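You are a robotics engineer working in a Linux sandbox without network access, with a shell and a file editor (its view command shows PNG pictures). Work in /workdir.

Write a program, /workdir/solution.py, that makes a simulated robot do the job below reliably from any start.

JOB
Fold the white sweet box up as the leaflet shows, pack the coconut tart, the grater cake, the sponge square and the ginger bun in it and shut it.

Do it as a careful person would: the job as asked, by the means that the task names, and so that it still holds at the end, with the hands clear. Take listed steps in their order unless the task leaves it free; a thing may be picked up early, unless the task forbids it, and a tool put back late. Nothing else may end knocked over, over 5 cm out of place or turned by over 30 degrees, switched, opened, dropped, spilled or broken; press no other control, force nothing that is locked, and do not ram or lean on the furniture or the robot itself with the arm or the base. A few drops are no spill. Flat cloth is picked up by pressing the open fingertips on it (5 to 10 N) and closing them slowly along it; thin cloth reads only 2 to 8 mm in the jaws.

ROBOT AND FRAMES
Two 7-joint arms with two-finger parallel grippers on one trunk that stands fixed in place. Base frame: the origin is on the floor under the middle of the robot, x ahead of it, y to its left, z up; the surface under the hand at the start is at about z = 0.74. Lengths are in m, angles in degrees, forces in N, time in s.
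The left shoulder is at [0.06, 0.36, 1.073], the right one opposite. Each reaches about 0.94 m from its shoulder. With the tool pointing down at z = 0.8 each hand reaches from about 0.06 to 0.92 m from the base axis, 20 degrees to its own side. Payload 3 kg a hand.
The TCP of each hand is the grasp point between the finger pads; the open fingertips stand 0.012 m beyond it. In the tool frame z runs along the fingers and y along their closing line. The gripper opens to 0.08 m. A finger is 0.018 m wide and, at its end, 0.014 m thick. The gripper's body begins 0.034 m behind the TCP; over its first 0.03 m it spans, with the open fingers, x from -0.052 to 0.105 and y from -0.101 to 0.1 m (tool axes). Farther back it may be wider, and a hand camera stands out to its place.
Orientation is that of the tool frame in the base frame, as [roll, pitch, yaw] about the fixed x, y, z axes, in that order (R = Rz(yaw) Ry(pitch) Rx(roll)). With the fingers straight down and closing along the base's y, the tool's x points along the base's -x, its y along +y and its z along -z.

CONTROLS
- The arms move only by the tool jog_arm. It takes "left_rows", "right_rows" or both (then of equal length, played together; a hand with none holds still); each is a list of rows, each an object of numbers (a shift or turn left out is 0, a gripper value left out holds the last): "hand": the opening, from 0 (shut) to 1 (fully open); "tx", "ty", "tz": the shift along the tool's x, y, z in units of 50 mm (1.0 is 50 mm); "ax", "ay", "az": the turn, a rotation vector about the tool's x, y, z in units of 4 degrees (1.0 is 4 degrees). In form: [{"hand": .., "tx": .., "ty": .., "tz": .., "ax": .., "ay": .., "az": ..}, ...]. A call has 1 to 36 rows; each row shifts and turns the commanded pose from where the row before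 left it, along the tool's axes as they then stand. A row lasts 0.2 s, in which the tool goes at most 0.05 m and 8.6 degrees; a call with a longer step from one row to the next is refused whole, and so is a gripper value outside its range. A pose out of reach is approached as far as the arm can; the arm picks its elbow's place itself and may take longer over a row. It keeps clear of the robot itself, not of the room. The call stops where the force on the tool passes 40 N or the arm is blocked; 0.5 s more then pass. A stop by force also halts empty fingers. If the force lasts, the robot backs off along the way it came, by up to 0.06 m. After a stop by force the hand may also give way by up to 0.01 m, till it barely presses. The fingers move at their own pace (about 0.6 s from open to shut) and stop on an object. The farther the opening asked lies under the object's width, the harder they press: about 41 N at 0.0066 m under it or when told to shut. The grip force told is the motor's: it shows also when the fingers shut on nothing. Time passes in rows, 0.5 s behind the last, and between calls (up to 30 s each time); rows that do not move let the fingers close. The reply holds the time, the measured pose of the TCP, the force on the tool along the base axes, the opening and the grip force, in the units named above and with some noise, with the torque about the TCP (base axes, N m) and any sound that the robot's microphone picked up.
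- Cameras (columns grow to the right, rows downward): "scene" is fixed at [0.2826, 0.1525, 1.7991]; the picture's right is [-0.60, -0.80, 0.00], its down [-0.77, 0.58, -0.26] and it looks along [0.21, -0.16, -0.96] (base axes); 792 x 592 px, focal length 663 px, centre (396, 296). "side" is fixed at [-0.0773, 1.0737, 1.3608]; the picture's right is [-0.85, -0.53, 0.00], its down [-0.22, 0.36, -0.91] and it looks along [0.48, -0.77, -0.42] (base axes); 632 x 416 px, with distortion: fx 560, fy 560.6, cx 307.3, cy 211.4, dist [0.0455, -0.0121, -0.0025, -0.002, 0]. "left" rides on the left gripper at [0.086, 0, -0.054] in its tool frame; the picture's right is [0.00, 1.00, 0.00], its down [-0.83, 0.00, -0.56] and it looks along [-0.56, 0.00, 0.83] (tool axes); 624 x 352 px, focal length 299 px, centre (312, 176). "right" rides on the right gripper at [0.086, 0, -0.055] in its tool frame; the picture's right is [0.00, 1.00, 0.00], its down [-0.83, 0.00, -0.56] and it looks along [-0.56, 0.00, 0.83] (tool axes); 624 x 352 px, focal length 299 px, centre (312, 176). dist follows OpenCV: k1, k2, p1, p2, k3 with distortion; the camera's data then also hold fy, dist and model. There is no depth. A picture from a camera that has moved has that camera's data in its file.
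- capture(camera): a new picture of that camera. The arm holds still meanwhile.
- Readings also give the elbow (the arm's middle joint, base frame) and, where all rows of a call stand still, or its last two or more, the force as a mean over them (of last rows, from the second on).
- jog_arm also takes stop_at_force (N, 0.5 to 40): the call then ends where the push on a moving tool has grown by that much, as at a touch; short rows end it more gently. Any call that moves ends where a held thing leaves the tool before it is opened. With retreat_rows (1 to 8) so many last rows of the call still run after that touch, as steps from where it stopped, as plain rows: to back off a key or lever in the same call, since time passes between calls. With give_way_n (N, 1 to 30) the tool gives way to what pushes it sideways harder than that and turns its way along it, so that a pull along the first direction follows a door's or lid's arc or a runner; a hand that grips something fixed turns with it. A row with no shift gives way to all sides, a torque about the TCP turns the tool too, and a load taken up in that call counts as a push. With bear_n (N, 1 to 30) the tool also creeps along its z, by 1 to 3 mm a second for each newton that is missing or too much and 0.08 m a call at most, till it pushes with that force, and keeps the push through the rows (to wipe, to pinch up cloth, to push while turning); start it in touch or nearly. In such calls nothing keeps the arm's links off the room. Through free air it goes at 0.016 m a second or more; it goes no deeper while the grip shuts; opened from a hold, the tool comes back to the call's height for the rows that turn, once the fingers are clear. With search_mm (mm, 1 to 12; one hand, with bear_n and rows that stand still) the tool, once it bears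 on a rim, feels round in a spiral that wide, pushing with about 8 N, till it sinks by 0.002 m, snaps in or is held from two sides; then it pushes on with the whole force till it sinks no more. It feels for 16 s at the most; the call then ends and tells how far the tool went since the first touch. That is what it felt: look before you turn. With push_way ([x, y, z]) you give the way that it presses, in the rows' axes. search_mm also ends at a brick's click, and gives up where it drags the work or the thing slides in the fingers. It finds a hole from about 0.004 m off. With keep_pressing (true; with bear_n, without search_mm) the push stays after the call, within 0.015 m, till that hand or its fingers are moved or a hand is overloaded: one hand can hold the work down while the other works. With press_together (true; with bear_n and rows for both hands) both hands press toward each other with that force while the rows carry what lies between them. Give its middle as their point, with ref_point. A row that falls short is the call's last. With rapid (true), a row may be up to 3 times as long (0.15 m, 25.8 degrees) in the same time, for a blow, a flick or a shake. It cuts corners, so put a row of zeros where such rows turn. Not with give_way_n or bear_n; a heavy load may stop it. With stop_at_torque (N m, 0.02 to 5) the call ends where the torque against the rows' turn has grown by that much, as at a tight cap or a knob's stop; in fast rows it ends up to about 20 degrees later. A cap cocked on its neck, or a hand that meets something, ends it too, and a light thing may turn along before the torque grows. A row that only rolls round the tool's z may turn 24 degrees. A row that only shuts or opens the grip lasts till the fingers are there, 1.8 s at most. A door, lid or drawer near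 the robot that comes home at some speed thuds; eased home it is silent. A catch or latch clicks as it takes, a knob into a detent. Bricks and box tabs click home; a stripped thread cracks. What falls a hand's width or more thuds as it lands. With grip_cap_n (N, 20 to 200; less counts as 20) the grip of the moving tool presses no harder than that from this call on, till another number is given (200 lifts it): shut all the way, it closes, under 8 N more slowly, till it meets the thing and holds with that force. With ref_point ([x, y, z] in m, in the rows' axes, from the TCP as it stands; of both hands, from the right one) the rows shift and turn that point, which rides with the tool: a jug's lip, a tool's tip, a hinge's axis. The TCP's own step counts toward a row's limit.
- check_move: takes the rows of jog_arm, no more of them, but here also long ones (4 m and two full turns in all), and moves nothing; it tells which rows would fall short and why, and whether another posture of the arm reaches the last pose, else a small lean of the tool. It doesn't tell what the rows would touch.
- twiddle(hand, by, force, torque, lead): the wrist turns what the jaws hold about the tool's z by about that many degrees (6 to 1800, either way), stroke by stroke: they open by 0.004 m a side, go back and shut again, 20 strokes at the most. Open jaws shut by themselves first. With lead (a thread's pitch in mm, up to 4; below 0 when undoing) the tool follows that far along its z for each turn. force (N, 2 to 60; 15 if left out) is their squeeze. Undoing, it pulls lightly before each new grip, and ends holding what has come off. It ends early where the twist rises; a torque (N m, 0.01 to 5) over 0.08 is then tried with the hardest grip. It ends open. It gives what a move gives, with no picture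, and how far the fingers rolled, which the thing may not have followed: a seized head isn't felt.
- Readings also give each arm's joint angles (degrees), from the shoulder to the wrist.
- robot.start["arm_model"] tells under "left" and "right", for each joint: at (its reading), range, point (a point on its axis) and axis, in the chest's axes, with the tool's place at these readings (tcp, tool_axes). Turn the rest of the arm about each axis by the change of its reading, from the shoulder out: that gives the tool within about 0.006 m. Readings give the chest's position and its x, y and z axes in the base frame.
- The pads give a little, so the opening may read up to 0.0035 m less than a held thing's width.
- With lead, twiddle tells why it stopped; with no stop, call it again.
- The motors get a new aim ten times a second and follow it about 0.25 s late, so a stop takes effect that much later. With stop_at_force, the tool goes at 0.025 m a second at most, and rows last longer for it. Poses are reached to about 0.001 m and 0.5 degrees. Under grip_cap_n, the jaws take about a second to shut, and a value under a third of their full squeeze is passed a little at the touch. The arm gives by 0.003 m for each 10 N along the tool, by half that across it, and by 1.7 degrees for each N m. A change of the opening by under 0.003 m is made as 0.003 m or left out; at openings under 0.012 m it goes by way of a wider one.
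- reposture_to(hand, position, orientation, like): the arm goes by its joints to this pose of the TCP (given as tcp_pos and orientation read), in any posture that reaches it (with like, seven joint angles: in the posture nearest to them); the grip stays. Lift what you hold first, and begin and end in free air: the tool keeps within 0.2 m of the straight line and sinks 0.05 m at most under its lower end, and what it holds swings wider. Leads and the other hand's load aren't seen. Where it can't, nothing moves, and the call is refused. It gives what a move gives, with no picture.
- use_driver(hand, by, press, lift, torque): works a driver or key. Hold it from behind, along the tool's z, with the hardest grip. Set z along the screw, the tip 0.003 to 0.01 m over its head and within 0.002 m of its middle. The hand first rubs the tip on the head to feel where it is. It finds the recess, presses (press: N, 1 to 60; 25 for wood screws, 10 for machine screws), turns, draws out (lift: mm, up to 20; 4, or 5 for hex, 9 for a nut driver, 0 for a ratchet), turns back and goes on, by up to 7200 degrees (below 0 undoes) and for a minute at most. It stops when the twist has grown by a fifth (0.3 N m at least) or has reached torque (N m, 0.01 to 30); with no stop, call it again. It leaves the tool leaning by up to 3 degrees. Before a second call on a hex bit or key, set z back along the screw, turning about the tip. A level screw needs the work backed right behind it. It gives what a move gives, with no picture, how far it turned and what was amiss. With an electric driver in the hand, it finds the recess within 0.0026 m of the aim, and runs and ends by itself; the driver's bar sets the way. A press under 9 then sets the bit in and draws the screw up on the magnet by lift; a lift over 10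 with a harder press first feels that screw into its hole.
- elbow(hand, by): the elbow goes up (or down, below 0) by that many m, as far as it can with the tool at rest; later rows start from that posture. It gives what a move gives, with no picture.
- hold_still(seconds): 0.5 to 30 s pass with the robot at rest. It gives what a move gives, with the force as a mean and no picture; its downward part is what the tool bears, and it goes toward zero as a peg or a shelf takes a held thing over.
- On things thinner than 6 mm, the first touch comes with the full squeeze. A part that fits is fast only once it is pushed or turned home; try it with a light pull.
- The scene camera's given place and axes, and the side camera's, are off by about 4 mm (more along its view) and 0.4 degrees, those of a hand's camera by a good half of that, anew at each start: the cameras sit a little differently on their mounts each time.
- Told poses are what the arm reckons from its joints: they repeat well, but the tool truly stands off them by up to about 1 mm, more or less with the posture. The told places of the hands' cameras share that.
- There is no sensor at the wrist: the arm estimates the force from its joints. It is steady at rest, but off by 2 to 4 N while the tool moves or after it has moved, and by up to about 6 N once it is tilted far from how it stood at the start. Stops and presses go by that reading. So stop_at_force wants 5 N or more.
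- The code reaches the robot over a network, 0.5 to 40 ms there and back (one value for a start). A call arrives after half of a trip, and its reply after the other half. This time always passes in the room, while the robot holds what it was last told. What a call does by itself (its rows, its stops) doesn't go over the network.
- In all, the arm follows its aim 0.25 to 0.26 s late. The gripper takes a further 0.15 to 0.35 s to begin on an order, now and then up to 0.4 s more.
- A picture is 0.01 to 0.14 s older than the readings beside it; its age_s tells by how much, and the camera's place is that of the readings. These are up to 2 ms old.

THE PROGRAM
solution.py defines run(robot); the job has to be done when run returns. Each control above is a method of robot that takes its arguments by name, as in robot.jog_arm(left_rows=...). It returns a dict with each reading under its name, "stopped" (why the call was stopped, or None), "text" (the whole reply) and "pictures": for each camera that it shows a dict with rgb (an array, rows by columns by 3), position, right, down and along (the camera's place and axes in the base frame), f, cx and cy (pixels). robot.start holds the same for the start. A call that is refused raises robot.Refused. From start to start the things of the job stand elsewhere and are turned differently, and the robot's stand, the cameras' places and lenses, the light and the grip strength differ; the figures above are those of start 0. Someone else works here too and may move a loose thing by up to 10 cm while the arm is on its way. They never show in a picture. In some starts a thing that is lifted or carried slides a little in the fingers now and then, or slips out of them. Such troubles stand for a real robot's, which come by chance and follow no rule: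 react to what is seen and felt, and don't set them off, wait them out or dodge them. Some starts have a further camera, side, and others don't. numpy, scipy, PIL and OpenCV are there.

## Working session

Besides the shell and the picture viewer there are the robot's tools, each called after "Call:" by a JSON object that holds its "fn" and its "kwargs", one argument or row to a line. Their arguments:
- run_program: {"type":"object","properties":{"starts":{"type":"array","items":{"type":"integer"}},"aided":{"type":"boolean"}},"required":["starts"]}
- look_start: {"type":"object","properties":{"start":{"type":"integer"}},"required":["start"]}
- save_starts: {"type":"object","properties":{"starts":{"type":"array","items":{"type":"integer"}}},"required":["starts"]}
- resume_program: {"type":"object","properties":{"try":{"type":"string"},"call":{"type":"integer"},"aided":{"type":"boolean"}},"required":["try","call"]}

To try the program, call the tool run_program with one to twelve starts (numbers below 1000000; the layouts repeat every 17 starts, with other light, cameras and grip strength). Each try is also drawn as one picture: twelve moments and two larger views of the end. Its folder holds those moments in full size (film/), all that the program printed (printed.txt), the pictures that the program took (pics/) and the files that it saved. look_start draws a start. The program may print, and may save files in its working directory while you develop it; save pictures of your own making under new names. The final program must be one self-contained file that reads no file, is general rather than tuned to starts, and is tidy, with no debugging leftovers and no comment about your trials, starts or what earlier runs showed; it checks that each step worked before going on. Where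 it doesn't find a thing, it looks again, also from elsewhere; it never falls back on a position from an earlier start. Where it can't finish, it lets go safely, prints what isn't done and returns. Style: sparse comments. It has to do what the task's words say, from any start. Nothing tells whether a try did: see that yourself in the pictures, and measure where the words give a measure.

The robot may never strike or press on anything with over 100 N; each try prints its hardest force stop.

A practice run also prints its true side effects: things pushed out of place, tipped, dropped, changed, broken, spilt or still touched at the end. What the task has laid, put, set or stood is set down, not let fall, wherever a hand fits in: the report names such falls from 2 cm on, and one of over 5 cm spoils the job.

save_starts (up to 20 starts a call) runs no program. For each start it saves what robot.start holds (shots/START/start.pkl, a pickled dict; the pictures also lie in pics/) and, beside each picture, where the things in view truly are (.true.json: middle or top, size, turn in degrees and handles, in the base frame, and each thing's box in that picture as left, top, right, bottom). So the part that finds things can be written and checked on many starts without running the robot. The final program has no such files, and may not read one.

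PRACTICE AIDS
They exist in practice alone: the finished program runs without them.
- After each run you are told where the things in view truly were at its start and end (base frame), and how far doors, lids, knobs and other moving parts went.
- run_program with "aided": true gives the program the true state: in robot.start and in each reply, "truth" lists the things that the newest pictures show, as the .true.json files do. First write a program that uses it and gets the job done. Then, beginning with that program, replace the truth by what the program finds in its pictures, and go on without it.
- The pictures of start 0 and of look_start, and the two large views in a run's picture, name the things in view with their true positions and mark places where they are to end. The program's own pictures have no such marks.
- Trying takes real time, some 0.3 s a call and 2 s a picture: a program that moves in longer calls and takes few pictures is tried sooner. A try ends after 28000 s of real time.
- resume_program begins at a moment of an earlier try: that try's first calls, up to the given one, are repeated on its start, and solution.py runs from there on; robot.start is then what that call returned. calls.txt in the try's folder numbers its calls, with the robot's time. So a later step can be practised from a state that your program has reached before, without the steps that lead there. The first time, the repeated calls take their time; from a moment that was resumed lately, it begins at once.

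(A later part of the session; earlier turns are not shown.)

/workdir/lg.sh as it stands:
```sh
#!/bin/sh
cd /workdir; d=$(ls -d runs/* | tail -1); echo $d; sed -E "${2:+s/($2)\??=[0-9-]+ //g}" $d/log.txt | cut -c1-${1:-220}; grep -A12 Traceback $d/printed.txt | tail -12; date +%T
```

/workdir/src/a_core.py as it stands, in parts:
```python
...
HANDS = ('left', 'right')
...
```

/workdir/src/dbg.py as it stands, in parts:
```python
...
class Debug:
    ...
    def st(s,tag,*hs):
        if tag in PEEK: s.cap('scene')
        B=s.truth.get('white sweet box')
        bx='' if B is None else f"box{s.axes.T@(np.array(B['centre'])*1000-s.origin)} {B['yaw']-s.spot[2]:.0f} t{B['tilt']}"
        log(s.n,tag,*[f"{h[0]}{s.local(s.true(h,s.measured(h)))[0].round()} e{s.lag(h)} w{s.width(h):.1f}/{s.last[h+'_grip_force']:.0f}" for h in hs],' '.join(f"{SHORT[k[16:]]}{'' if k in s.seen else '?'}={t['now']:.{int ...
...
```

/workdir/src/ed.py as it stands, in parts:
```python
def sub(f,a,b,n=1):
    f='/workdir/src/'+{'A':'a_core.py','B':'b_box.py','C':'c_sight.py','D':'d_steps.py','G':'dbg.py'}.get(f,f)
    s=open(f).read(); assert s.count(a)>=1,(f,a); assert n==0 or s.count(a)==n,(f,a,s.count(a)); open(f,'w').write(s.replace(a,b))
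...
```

```bash
cd /workdir; sed -n 481,800p src/d_steps.py
```

```text
                return self.look(hand, 'scene')
        raise Trouble('there is no room to lift the side')


# ---------------------------------------------------------------- the job

# where both arms reach best: for the tray's walls, for the lid, and for shutting
TRAY_SPOT, LID_SPOT, SHUT_SPOT = (560, 200, 4), (575, 195, 2), (560, 120, 20)
TRIES = 4


class Job(Hands):
    def __init__(self, robot):
        super().__init__(robot)
        self.done, self.packed, self.worked = set(), set(), ()

    def once(self, step, *args):
        if (step.__name__, *args) not in self.done:
            log(self.n, '==', step.__name__, *args, 't=%.0f' % self.last['t'])  #D
            step(*args)
            self.done.add((step.__name__, *args))
            self.barred = {hand: [] for hand in HANDS}

    def survey(self):
        self.park_both()
        views = [self.view('scene')]
        for hand, y in zip(HANDS, (250, -150)):
            self.start(self.choose({0: [self.local(gaze((560, y, self.table), 0, 500, 18))]}, [hand]))
        views += [self.view(hand) for hand in HANDS]
        self.find_top(views)
        self.find_leaflet(views)
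        self.find_board(views)
        self.search_box(self.blind(views), (self.top[0] - 20, 800), (-100, 500), (-75, 75))
        self.note_box()
        close = views[:1]
        for hand, v in zip(HANDS, (140, -140)):
            for yaws in ((-80, -55, -30), (0, 25), (80, 55, 110)):
                with suppress(Trouble):
                    plan = self.choose({(yaw, lean): [gaze((80, v, 0), yaw, d, lean) for d in (330, 150)]
                                        for yaw in yaws for lean in (0, 20, -12)}, [hand])
                    close.append(self.view(self.start(plan)))
                    self.go(hand, plan.poses[1])
                    close.append(self.view(hand))
                    self.go(hand, plan.poses[0])
        if self.fit(self.blind(close)) < 0.7:
            raise Trouble('the blank was not found')
        self.learn(1)
        self.doubt = dict.fromkeys(CREASES, 0.7)
        self.note_box()
        for name in SWEETS:
            self.find_sweet(views, name)

    def lift_far_side(self):
        if self.room(self.spot, ['far flip', 'stroke']) < 8:
            self.nudge()
        self.hold_down('stroke')
        hand, roll = self.begin(stroke_ways())
        for _ in range(5):
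            held = self.stroke(hand, side(1, roll, 25), 53)
            self.expect('far side', 22 if held else 4)
            self.look(hand, self.holder, loose=['far side'])
            if self.angles['far side'] > 14:
                return self.let_go(self.holder)
        raise Trouble('the far side slips off the pad')

    def fold_side(self, s):
        name = SIDES[s] + ' side'
        self.worked = ['far side', name]
        if self.angles[name] < 12:
            self.lift_far_side() if s > 0 else self.lift_near_side()
        hand, (roll, top) = self.begin(flip_ways(s))
        a, depth = self.flip(hand, side(s, roll), self.angles[name])
        self.expect(name, self.bend(hand, side(s, roll), a, top, depth))
        self.check(name, 52, 100, hand, 'scene')

    def lift_near_side(self):
        self.make_room(TRAY_SPOT, 'tilt', 'near flip', 'back', 'front', 'lid')
        self.hold_down('tilt', 0)
        hand, roll = self.begin(tilt_ways())
        crease = side(1, roll, 22)
        self.seize(hand, crease.pinch(70), opening=40)
        self.swing(hand, crease, 70, 90)
        self.go(hand, *[tilted(crease, t) for t in span(0, 48, 8)], step=10)
        self.wait(3)
        self.st('tilt', *HANDS)  #D
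        self.feel(hand)
        self.go(hand, *[tilted(crease, t) for t in span(48, 24, 8)], step=15)
        holder = self.holder
        self.shift(holder, dz=30, step=6)
        self.shift(holder, -30, -60, 50)
        self.holder = None
        self.go(hand, tilted(crease, 12), tilted(crease, 2), step=15)
        self.go(hand, tilted(crease, 0), step=3)
        self.swing(hand, crease, 90, 70)
        self.let_go(hand)
        self.expect('near side', 20)
        self.check('near side', 12, 45, *CAMERAS)
        self.make_room(TRAY_SPOT, 'near flip', 'back', 'front', 'lid')

    def fold_back_corners(self):
        self.make_room(TRAY_SPOT, 'back', 'front', 'lid')
        self.hold_down('back', 78, 9)
        for s in SIDES:
            self.once(self.overfold_side, s)
        for s in SIDES:
            self.once(self.fold_ear, s, 1)
        self.let_go(self.holder)

    def overfold_side(self, s):
        """Push a side so far over that it rests upright."""
        name = SIDES[s] + ' side'
        self.worked, start = [name], min(self.angles[name] + 18, 89)
        ways = overfold_ways(s, start)
        hand, yaw = self.begin(ways)
        self.grip(hand, 0)
        self.go(hand, ways[yaw][1], step=25)
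        self.go(hand, *[overfold_pose(s, yaw, a) for a in span(start - 10, 146, 10)], step=10)
        for a in span(146, 167, 2.5):
            if self.lag(hand)[2] < 8.3 and self.height(hand) > 34.8:
                self.go(hand, overfold_pose(s, yaw, a))
        self.wait(4)
        self.st('over', hand)  #D
        height = self.height(hand)
        back = [overfold_pose(s, yaw, a) for a in span(160, 88, 10)]
        self.go(hand, *back, moved(back[-1], 8 * s), step=15)
        self.shift(hand, dz=60)
        self.expect(name, 86)
        for end in ENDS.values():
            self.expect(f'{SIDES[s]} {end} ear', -10, 6)
        self.check(name, 76, 100, hand, self.holder)
        if height > 36.5:
            raise Trouble(f'the {name} did not go far enough over')

    def fold_ear(self, s, e):
        name, top = f'{SIDES[s]} {ENDS[e]} ear', EAR_TOP[e]
        self.worked = [name]
        a, upright = self.angles[name], min(self.angles[SIDES[s] + ' side'], 86)
        hand, roll = self.begin(ear_ways(s, e, a, upright))

        def turn(a, b):
            self.go(hand, *[ear_pose(s, e, roll, c, upright) for c in span(a, b, 8)], turn=8.3)

        self.seize(hand, ear_pose(s, e, roll, a, upright), opening=36)
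        turn(a - 5, top)
        self.wait(3)
        self.st('ear', hand)  #D
        self.feel(hand)
        turn(top, 0.59 * top)
        self.let_go(hand, 60)
        self.expect(name, 0.59 * top - 3)
        self.check(name, 0.59 * top - 18, 0.59 * top + 15, hand, self.holder)

    def fold_front(self):
        self.make_room(TRAY_SPOT, 'front', 'lid')
        self.hold_down('front', depth=7)
        for s in SIDES:
            self.once(self.fold_ear, s, -1)
        self.once(self.raise_front)
        self.roll_front()

    def raise_front(self):
        self.worked = ['front', 'top']
        hand, roll = self.begin(front_ways())
        crease = front_end(roll)
        for _ in range(6):
            if self.angles['top'] + self.angles['inner'] > 16:
                break
            held = self.stroke(hand, crease, 68)
            self.expect('top', 21 if held else 4)
            self.expect('inner', 1 if held else 0, 1)
            self.look(hand, self.holder, loose=['top'])
        else:
            raise Trouble('the front strip slips off the pad')
        self.flip(hand, crease, self.angles['top'] + self.angles['inner'])
        self.go(hand, *[end_pose(roll, 78 * t, 68 - 36 * t) for t in span(0, 1, 0.085)], step=8, turn=5)
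        self.wait(3)
        self.st('front up', hand)  #D
        self.feel(hand)
        self.go(hand, *[end_pose(roll, front, 32) for front in span(78, 46, 8)], step=10)
        self.let_go(hand, 50)
        for name, a in (('front', 38), ('top', 26), ('inner', 6), ('far side', 84), ('near side', 84),
                        ('far front ear', 63), ('near front ear', 63)):
            self.expect(name, a, 4)
        self.check('front', 25, 70, hand, self.holder, loose=['top'])

    def ease(self, hand, pose):
        """Push the strip to a pose; where it catches on the ears, let them slip back and push again."""
        for _ in range(4):
            self.go(hand, pose, step=6)
            self.st('roll', hand)  #D
            if self.lag(hand)[2] < 7.5:
                return
            self.shift(hand, 0, -8, 12, step=6)
            self.st('eased', hand)  #D
        raise Trouble('the strip catches on the ears')

    def roll_front(self):
        self.worked = ['front', 'top', 'inner']
        front, bend = self.angles['front'], self.angles['top'] + self.angles['inner']
        ways = roll_ways(front, bend)
        hand, roll = self.begin(ways)
        self.grip(hand, 52)
        self.go(hand, ways[roll][1], step=20)
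        for stage in ROLL_OVER:
            if sum(stage[:2]) > front + bend:
                self.ease(hand, roll_pose(roll, *stage))
        self.go(hand, front_wall(roll, -85, 31), width=36, step=6)
        self.go(hand, front_wall(roll, -74, 17), step=4)
        self.st('hooked', hand)  #D
        self.let_go(self.holder)
        self.lock_front(hand, roll)

    def lock_front(self, hand, roll):
        """Pinch the wall together; held lightly, its tabs stand over their slots, and the palm presses them home."""
        for z in (16, 11, 10, 10):
            self.go(hand, front_wall(roll, -83.5, z), step=3)
            self.grip(hand, 0)
            self.wait(2)
            self.st('pinched', hand)  #D
            shut = self.width(hand) < 10.5
            self.grip(hand, self.width(hand) + 5)
            if shut:
                break
        for width in (8.3, 7.8, 7.2, 8.6, 6.5, 8, 5.5, 7.5, 9, 7):
            self.go(hand, front_wall(roll, -83.5, 12), step=3)
            self.grip(hand, width)
            self.wait(1)
            self.st('light', hand)  #D
            for z in (8, 5, 3, 1):
                if self.lag(hand)[2] < 7:
                    self.go(hand, front_wall(roll, -83.5, z), step=3)
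            self.st('palm', hand)  #D
            self.grip(hand, 14)
            if self.clicks >= 2:
                break
        else:
            self.go(hand, front_wall(roll, -55, 16), width=76)
            raise Trouble('the tabs do not click')
        self.go(hand, front_wall(roll, -83.5, 0), step=3)
        self.st('top', hand)  #D
        self.let_go(hand, 100)
        for name in ('front', 'top', 'inner', 'far side', 'near side', 'far front ear', 'near front ear'):
            self.expect(name, 89.5, 1)

    def fold_lid_parts(self):
        self.make_room(LID_SPOT, 'lid', 'bend')
        plan = self.pair('lid')[0]
        hand, self.grasp = self.arrive(plan), plan.poses[1]
        self.seize(hand, self.grasp, 9, 34)
        self.holder = hand
        self.once(self.fold_flap)
        for s in SIDES:
            self.once(self.fold_wing, s)
        self.raise_lid(100)
        self.let_go(hand)

    def tip(self, a, b):
        self.go(self.holder, *[tipped(self.grasp, t, t if max(a, b) > 15 else 1) for t in span(a - 0.1, b, 5)], turn=4)

    def fold_flap(self):
        """Stand the back wall up by the flap; lay it down again to bend the flap over."""
        self.worked = ['back', 'lid', 'flap']
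        back, lid, bend = (self.angles[name] for name in self.worked)
        tip = max(0, 30 - back - lid)
        hand, roll = self.begin(flap_ways(back, lid, bend))
        crease = flap(roll)
        self.tip(0, tip)
        back -= tip / 10
        self.seize(hand, flap_pose(roll, back, lid, bend, tip), opening=76, back=50)
        steps, start = span(0, 1, 0.05), V(back, lid, bend)
        self.move({self.holder: [tipped(self.grasp, tip * (1 - t), tip * (1 - t)) for t in steps],
                   hand: [flap_pose(roll, *(start + (UPRIGHT - start) * t), tip * (1 - t)) for t in steps]}, step=20)
        self.wait(1)
        self.st('back up', *HANDS)  #D
        self.feel(hand)
        self.go(hand, *[flap_pose(roll, *(UPRIGHT * (1 - t) + V(0, 0, 70 * t))) for t in steps[:-1]], step=20)
        self.go(hand, crease.pinch(70, 15), step=6)
        self.swing(hand, crease, 70, 122, 15)
        self.st('122', *HANDS)  #D
        self.feel(hand)
        self.shift(hand, dz=-4, step=3)
        self.go(hand, crease.lay(124, -32, 3, 8, 25), width=8, step=3)
        self.go(hand, crease.lay(132, -31, 4, 8, 28), crease.lay(142, -26, 5, 8, 29), step=3)
        self.go(hand, crease.lay(150, -12, 5, 16, 29), *[crease.lay(a, 0, 4, 16, 29) for a in span(150, 170, 6)],
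                width=16, step=4)
        self.wait(4)
        self.st('flat', hand)  #D
        self.go(hand, *[crease.lay(a, 0, 0, 16, 29) for a in span(170, 135, 12)], step=6)
        self.shift(hand, dz=100, step=15)
        for name, a in (('flap', 100), ('back', 4), ('lid', 0)):
            self.expect(name, a, 4)
        self.check('flap', 88, 125, hand, 'scene')

    def fold_wing(self, s):
        """With the tray tipped the wing is off the table; the jaws close on it as the tray comes down."""
        name = SIDES[s] + ' wing'
        self.worked = [name]
        hand, roll = self.begin(wing_ways(s))
        crease = wing(s, roll)
        pinch = crease.pinch(70, 15)
        self.grip(hand, 50)
        self.tip(0, 12)
        self.go(hand, moved(pinch, 16 * s, 0, 70), moved(pinch, 16 * s), step=15)
        self.go(hand, moved(pinch, 8 * s), step=4)
        self.go(hand, moved(pinch, 4 * s), width=28, step=3)
        self.st('half', hand)  #D
        self.move({self.holder: [self.grasp], hand: [pinch]}, step=6, turn=4, widths={hand: 0})
        self.wait(0.5)
        self.st('down', *HANDS)  #D
        self.feel(hand)
        self.expect(name, self.bend(hand, crease, 70, 122, 15))
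        self.check(name, 58, 100, hand, 'scene')

    def raise_lid(self, top):
        """Push the lid up from behind, let its creases take a set and ease it back."""
        self.worked = ['back', 'lid']
        total = self.angles['back'] + self.angles['lid']
        tip = 30 if total < 22 else 0
        start = total - 22 if tip else total - 12
        ways = raise_ways(start, tip, top)
```

```bash
cd /workdir; sed -n 801,1040p src/d_steps.py
```

```text
        hand, _ = self.begin(ways)
        self.grip(hand, 0)
        if tip:
            self.tip(0, tip)
        self.go(hand, behind(start, tip), step=20)
        self.go(hand, *[behind(a, tip) for a in span(start, total + 8, 5)], step=15)
        if tip:
            self.move({self.holder: [tipped(self.grasp, t, t) for t in span(tip, 0, 4)],
                       hand: [behind(total + 45 - t * 37 / tip, t) for t in span(tip, 0, 4)]}, step=15)
        self.go(hand, *[behind(a) for a in span(total + 8 + 37 * bool(tip), top, 6)], step=15)
        self.wait(4)
        self.st('raised', *HANDS)  #D
        rest = 0.75 * top - 38
        self.go(hand, *[behind(a) for a in span(top, rest - 10, 6)], step=15)
        self.shift(hand, dv=75, dz=30)
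        self.expect('back', 0.75 * rest, 6)
        self.expect('lid', 0.25 * rest, 6)
        self.check('back', 15, 90, 'scene', hand, self.holder, loose=['lid'])

    def bend_lid(self):
        self.make_room(SHUT_SPOT, 'bend', 'pack', 'shut')
        plan = self.pair('bend')[0]
        hand = self.arrive(plan)
        self.grip(hand, 40)
        self.go(hand, moved(plan.poses[1], dz=6))
        self.holder = hand
        self.go(hand, moved(plan.poses[1], dz=-4), step=3)
        self.st('rim', hand)  #D
        self.raise_lid(135)
        self.let_go(hand)
        self.make_room(SHUT_SPOT, 'shut', 'pack')
        self.make_room(SHUT_SPOT, 'pack', 'shut')

    def grasps(self, name):
        """The yaws at which the open fingers come down round a sweet clear of the other sweets and of the walls."""
        point, turn = self.sweets[name]
        others, gaps = [self.things[other] for other in self.sweets if other != name], {}
        for yaw in turn + np.arange(0, 360, 45 if SWEETS[name][1] is BROWN else 90):
            tips = point + grid((-9, 9), (-48, -34, 34, 48), [12]) @ Rz(yaw).T
            beyond = (np.abs((tips - self.origin) @ self.axes)[:, :2] - (81.5, 84)).max(1)
            gaps[yaw - self.spot[2]] = min(block_gap(tips, others).min(), np.abs(beyond).min() - 3)
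        return [yaw for yaw, gap in gaps.items() if gap > min(max(gaps.values()) - 1, 6)]

    def pack_way(self, name, grasp, lean, place):
        """The poses that take a sweet to its place in the box; a square one is gripped by the sides next to `grasp`."""
        point, turn = self.sweets[name]
        u, v, z = self.local((point, np.eye(3)))[0]
        if SWEETS[name][1] is not BROWN:
            grasp += (turn - self.spot[2] - grasp + 45) % 90 - 45
        here, there = foot(u, v, z + 5 - lean / 10, tool(grasp, lean)), (V(*SWEETS[name][3], 20), tool(place))
        return [raised(here, 110), here, raised(here), raised(there), there]

    def pack_ways(self, name):
        """Ways to pack a sweet; the camera keeps off the lid."""
        inside, (u, v) = self.in_box(self.sweets[name][0]), SWEETS[name][3]
        places = [yaw for yaw in ((45, 225) if u * v > 0 else (135, -45)) if v < 0 or sind(yaw) > 0]
        grasps = [yaw for yaw in self.grasps(name) if not inside or sind(yaw) > -0.1]
        return {(grasp, lean, place): self.pack_way(name, grasp, lean, place)
                for lean in ((0,) if inside else (0, 20)) for grasp in grasps for place in places}

    def locate(self, name):
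        """Find a sweet, from ever more places; the board and the other sweets may have been moved too."""
        self.things.pop(name, None)
        self.park_both()
        views = self.views(*CAMERAS)
        self.find_board(views)
        for other in set(self.sweets) - self.packed:
            self.find_sweet(views, other)
        for hand, y in (('right', -200), ('left', 200), ('right', 100)):
            if self.find_sweet(views, name):
                return
            self.start(self.choose({0: [self.local(gaze((600, y, self.table), 0, 450, 18))]}, [hand]))
            views = self.views(hand)
        if not self.find_sweet(views, name):
            raise Trouble(f'the {name} was not found')

    def stays(self, hand, name, limit):
        """Look whether a sweet is still where it was."""
        was = self.sweets.pop(name)[0]
        return self.find_sweet(self.views(hand), name, was) and np.linalg.norm(self.sweets[name][0] - was) < limit

    def in_place(self, name):
        point = self.local((self.sweets[name][0], np.eye(3)))[0]
        return np.linalg.norm(point[:2] - SWEETS[name][3]) < 12

    def pack(self, name):
        """Look at a sweet from above and again from close by, then take it; two like looks from above also do."""
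        self.worked, before = [], np.inf
        for _ in range(7):
            if name not in self.sweets:
                self.locate(name)
            if self.in_place(name):
                return self.packed.add(name)
            plan = self.choose(self.pack_ways(name), near=('board', *SWEETS))
            hand = self.start(plan)
            self.grip(hand, 68)
            if self.stays(hand, name, 12):
                log(self.n, 'sweet', self.sweet_error(name))  #D
                point, (above, *way) = self.sweets[name][0], self.pack_way(name, *plan.key)
                self.go(hand, above, moved(way[0], dz=24), step=18)
                if self.stays(hand, name, 6) or np.linalg.norm(point - before) < 4:
                    self.transfer(hand, name, *way)
                else:
                    self.go(hand, above)
                before = point
        raise Trouble(f'the {name} does not stay put')

    def transfer(self, hand, name, grasp, lifted, over, place):
        """Take a sweet to its place and look whether it is there; if that is cut short, put it back."""
        self.go(hand, grasp, step=12)
        self.sweets.pop(name, None)
        home, self.laden = self.world(grasp), hand
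        try:
            self.take(hand, name)
            self.go(hand, lifted, step=15)
            self.keep(hand, name)
            self.go(hand, over, step=30)
            self.look(hand, 'scene')
            self.keep(hand, name)
            self.go(hand, over, moved(place, dz=8), step=18)
            self.go(hand, moved(place, dz=0.5), step=3)
            self.st('placed', hand)  #D
        except Trouble:
            if self.squeeze(hand) > 0.3:
                home = self.local(home)
                self.go(hand, raised(self.pose(hand)), raised(home), home, step=15)
            raise
        finally:
            self.laden = None
            self.grip(hand, self.width(hand) + 14)
            self.go(hand, raised(self.pose(hand), 110), step=20)
        self.find_sweet(self.views(hand), name, self.world(place)[0])
        name in self.sweets and log(self.n, 'sweet', self.sweet_error(name))  #D

    def squeeze(self, hand):
        """The grip's force, as a mean of some readings."""
        return np.mean([self.call('hold_still', seconds=0.5)[hand + '_grip_force'] for _ in range(3)])

    def take(self, hand, name):
        """Close the jaws bit by bit till they hold the sweet too lightly to dent it."""
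        for width in SWEETS[name][2]:
            self.grip(hand, width)
            self.wait(0.7)
            force = self.squeeze(hand)
            log(self.n, 'take', width, self.width(hand), force)  #D
            if force > 0.5 and width < 50:
                break
        self.keep(hand, name)

    def keep(self, hand, name):
        force = self.squeeze(hand)
        log(self.n, 'keep', self.width(hand), force)  #D
        if force < 0.3:
            raise Trouble(f'the {name} is not between the jaws')

    def fold_lid_in(self):
        """Both hands press the wings in and take the lid down till the wings are inside the walls."""
        self.worked = ['back', 'lid']
        self.make_room(SHUT_SPOT, 'shut')
        self.park_both()
        self.peek(HANDS, (0, 130, 70), (20, -20, 50), 380)
        self.look(*CAMERAS, loose=['back', 'lid'])
        back, lid = self.angles['back'], self.angles['lid']
        plans = self.choose_pair('right', cheek_ways(-1, back, lid), cheek_ways(1, back, lid), together=True)
        self.start(plans[0])
        self.start(plans[1], True)
        if self.look(*CAMERAS) > 20:
            raise Trouble('the box has been moved')

        def both(stages, **pace):
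            self.move({plan.hand: [cheek(s, *stage, plan.key) for stage in stages] for s, plan in zip((-1, 1), plans)}, **pace)

        back, lid = self.angles['back'], self.angles['lid']
        both([(back, lid, 115)], widths=dict.fromkeys(HANDS, 0), step=15)
        both([(back, lid, 96)], step=10)
        both([(back, lid, 77.5)], step=3)
        self.st('squeezed', *HANDS)  #D
        for stage in LID_PATH:
            if sum(stage) > back + lid + 8:
                both([(*stage, 77.5)], step=8)
                self.st('path', *HANDS)  #D
        self.wait(6)
        self.st('set', *HANDS)  #D
        both([(*LID_PATH[-1], 100)], step=5)
        self.move({hand: [moved(self.pose(hand), dz=70)] for hand in HANDS})
        for name, a in (('back', 90), ('lid', 67), ('far wing', 90), ('near wing', 90)):
            self.expect(name, a)
        self.check('lid', 52, 95, *CAMERAS, loose=['back'])

    def shut_lid(self):
        lid = min(self.angles['lid'], 85)
        hand, yaw = self.begin(press_ways(lid))
        self.grip(hand, 0)
        self.go(hand, moved(lid_press(lid, yaw), dz=12), step=20)
        self.go(hand, *[lid_press(a, yaw) for a in span(lid - 4, 91.5, 4)], step=3)
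        self.wait(4)
        self.st('pressed', hand)  #D
        self.shift(hand, dz=80)
        self.expect('lid', 90)
        self.expect('flap', 92)
        self.check('lid', 84, 180, self.peek(HANDS, (0, -30, 40), (20, 40, 0, -20, 160), 240, (-25, -15)), 'scene')

    def steps(self):
        return [(self.survey,), (self.fold_side, 1), (self.fold_side, -1), (self.fold_back_corners,), (self.fold_front,),
                (self.fold_lid_parts,), (self.bend_lid,), *[(self.pack, name) for name in SWEETS],
                (self.fold_lid_in,), (self.shut_lid,)]

    def recover(self):
        """Let go, and find out how things stand now."""
        self.withdraw()
        if self.top:
            views = self.views('scene')
            for hand, yaws in zip(HANDS, ((-40, -70), (50, 20))):
                with suppress(Trouble):
                    views += self.views(self.peek([hand], (0, 40, 20), yaws, 400))
            self.look(views=views, loose=self.worked)

    def attempt(self, step, *args):
        """Try a step till it is done, or till it has failed some times at the same point."""
        failures = []
        while failures.count(len(self.done)) < TRIES:
            try:
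                if failures:
                    self.recover()
                self.once(step, *args)
                return True
            except Trouble as trouble:
                print(f'{step.__name__}: {trouble}')
                log(self.n, 'TROUBLE', trouble)  #D
                self.st('halt', *HANDS)  #D
                failures.append(len(self.done))
        return False

    def work(self):
        steps = self.steps()
        while steps and self.attempt(*steps[0]):
            steps.pop(0)
        with suppress(Trouble):
            self.withdraw()
        print('Not done: ' + ', '.join(' '.join([step.__name__, *map(str, args)]) for step, *args in steps) if steps else 'Done.')
```

```bash
cd /workdir; cat src/ed.py; PYTHONPATH=src python - <<'E'
from ed import *
sub('D',"""            self.barred = {hand: [] for hand in HANDS}

    def survey""","""            self.worked, self.barred = (), {hand: [] for hand in HANDS}

    def survey""",1)
sub('D',"self.worked, before = [], np.inf","before = np.inf",1)
E
cat > mk.sh <<'E'
#!/bin/sh
cd /workdir/src
if [ "$1" = final ]; then cat a_core.py b_box.py c_sight.py d_steps.py e_run.py | grep -v '#D$' | grep -v '^ *self\.st(' ; else cat a_core.py b_box.py c_sight.py d_steps.py dbg.py $1.py; fi > ../solution.py
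E
./mk.sh final; grep -n "log(\|self\.st(\|PEEK\|#D" solution.py; python -c "import solution"; python -m pyflakes solution.py; wc solution.py; cat sum.sh lg.sh
```

```text
def sub(f,a,b,n=1):
    f='/workdir/src/'+{'A':'a_core.py','B':'b_box.py','C':'c_sight.py','D':'d_steps.py','G':'dbg.py'}.get(f,f)
    s=open(f).read(); assert s.count(a)>=1,(f,a); assert n==0 or s.count(a)==n,(f,a,s.count(a)); open(f,'w').write(s.replace(a,b))
def cut(f,a,b,new):
    f='/workdir/src/'+{'A':'a_core.py','B':'b_box.py','C':'c_sight.py','D':'d_steps.py','G':'dbg.py'}.get(f,f)
    s=open(f).read(); assert s.count(a)==1,(f,a,s.count(a)); i=s.index(a); j=s.index(b,i+1); open(f,'w').write(s[:i]+new+s[j:])
553:# log(red / green) and log(green / blue), less those of the table as the same camera sees it
596:        hue = np.log(rgb[..., :2] / rgb[..., 1:])
 1950 11390 90674 solution.py
#!/bin/sh
# sum.sh NNN: short account of a run's starts
cd /workdir; for d in runs/$1_*; do echo "## $d: $(grep -c . $d/log.txt) lines; $(tail -1 $d/log.txt | cut -c1-60)"; grep -E "TROUBLE|FAILED|REFUSED|CHEAT|nudge |carry |STOP [^N]" $d/log.txt | grep -v "left the tool" | cut -c1-${2:-170}; grep -A30 Traceback $d/printed.txt | tail -4; done; date +%T
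#!/bin/sh
cd /workdir; d=$(ls -d runs/* | tail -1); echo $d; sed -E "${2:+s/($2)\??=[0-9-]+ //g}" $d/log.txt | cut -c1-${1:-220}; grep -A12 Traceback $d/printed.txt | tail -12; date +%T
python3.13: No module named pyflakes
```

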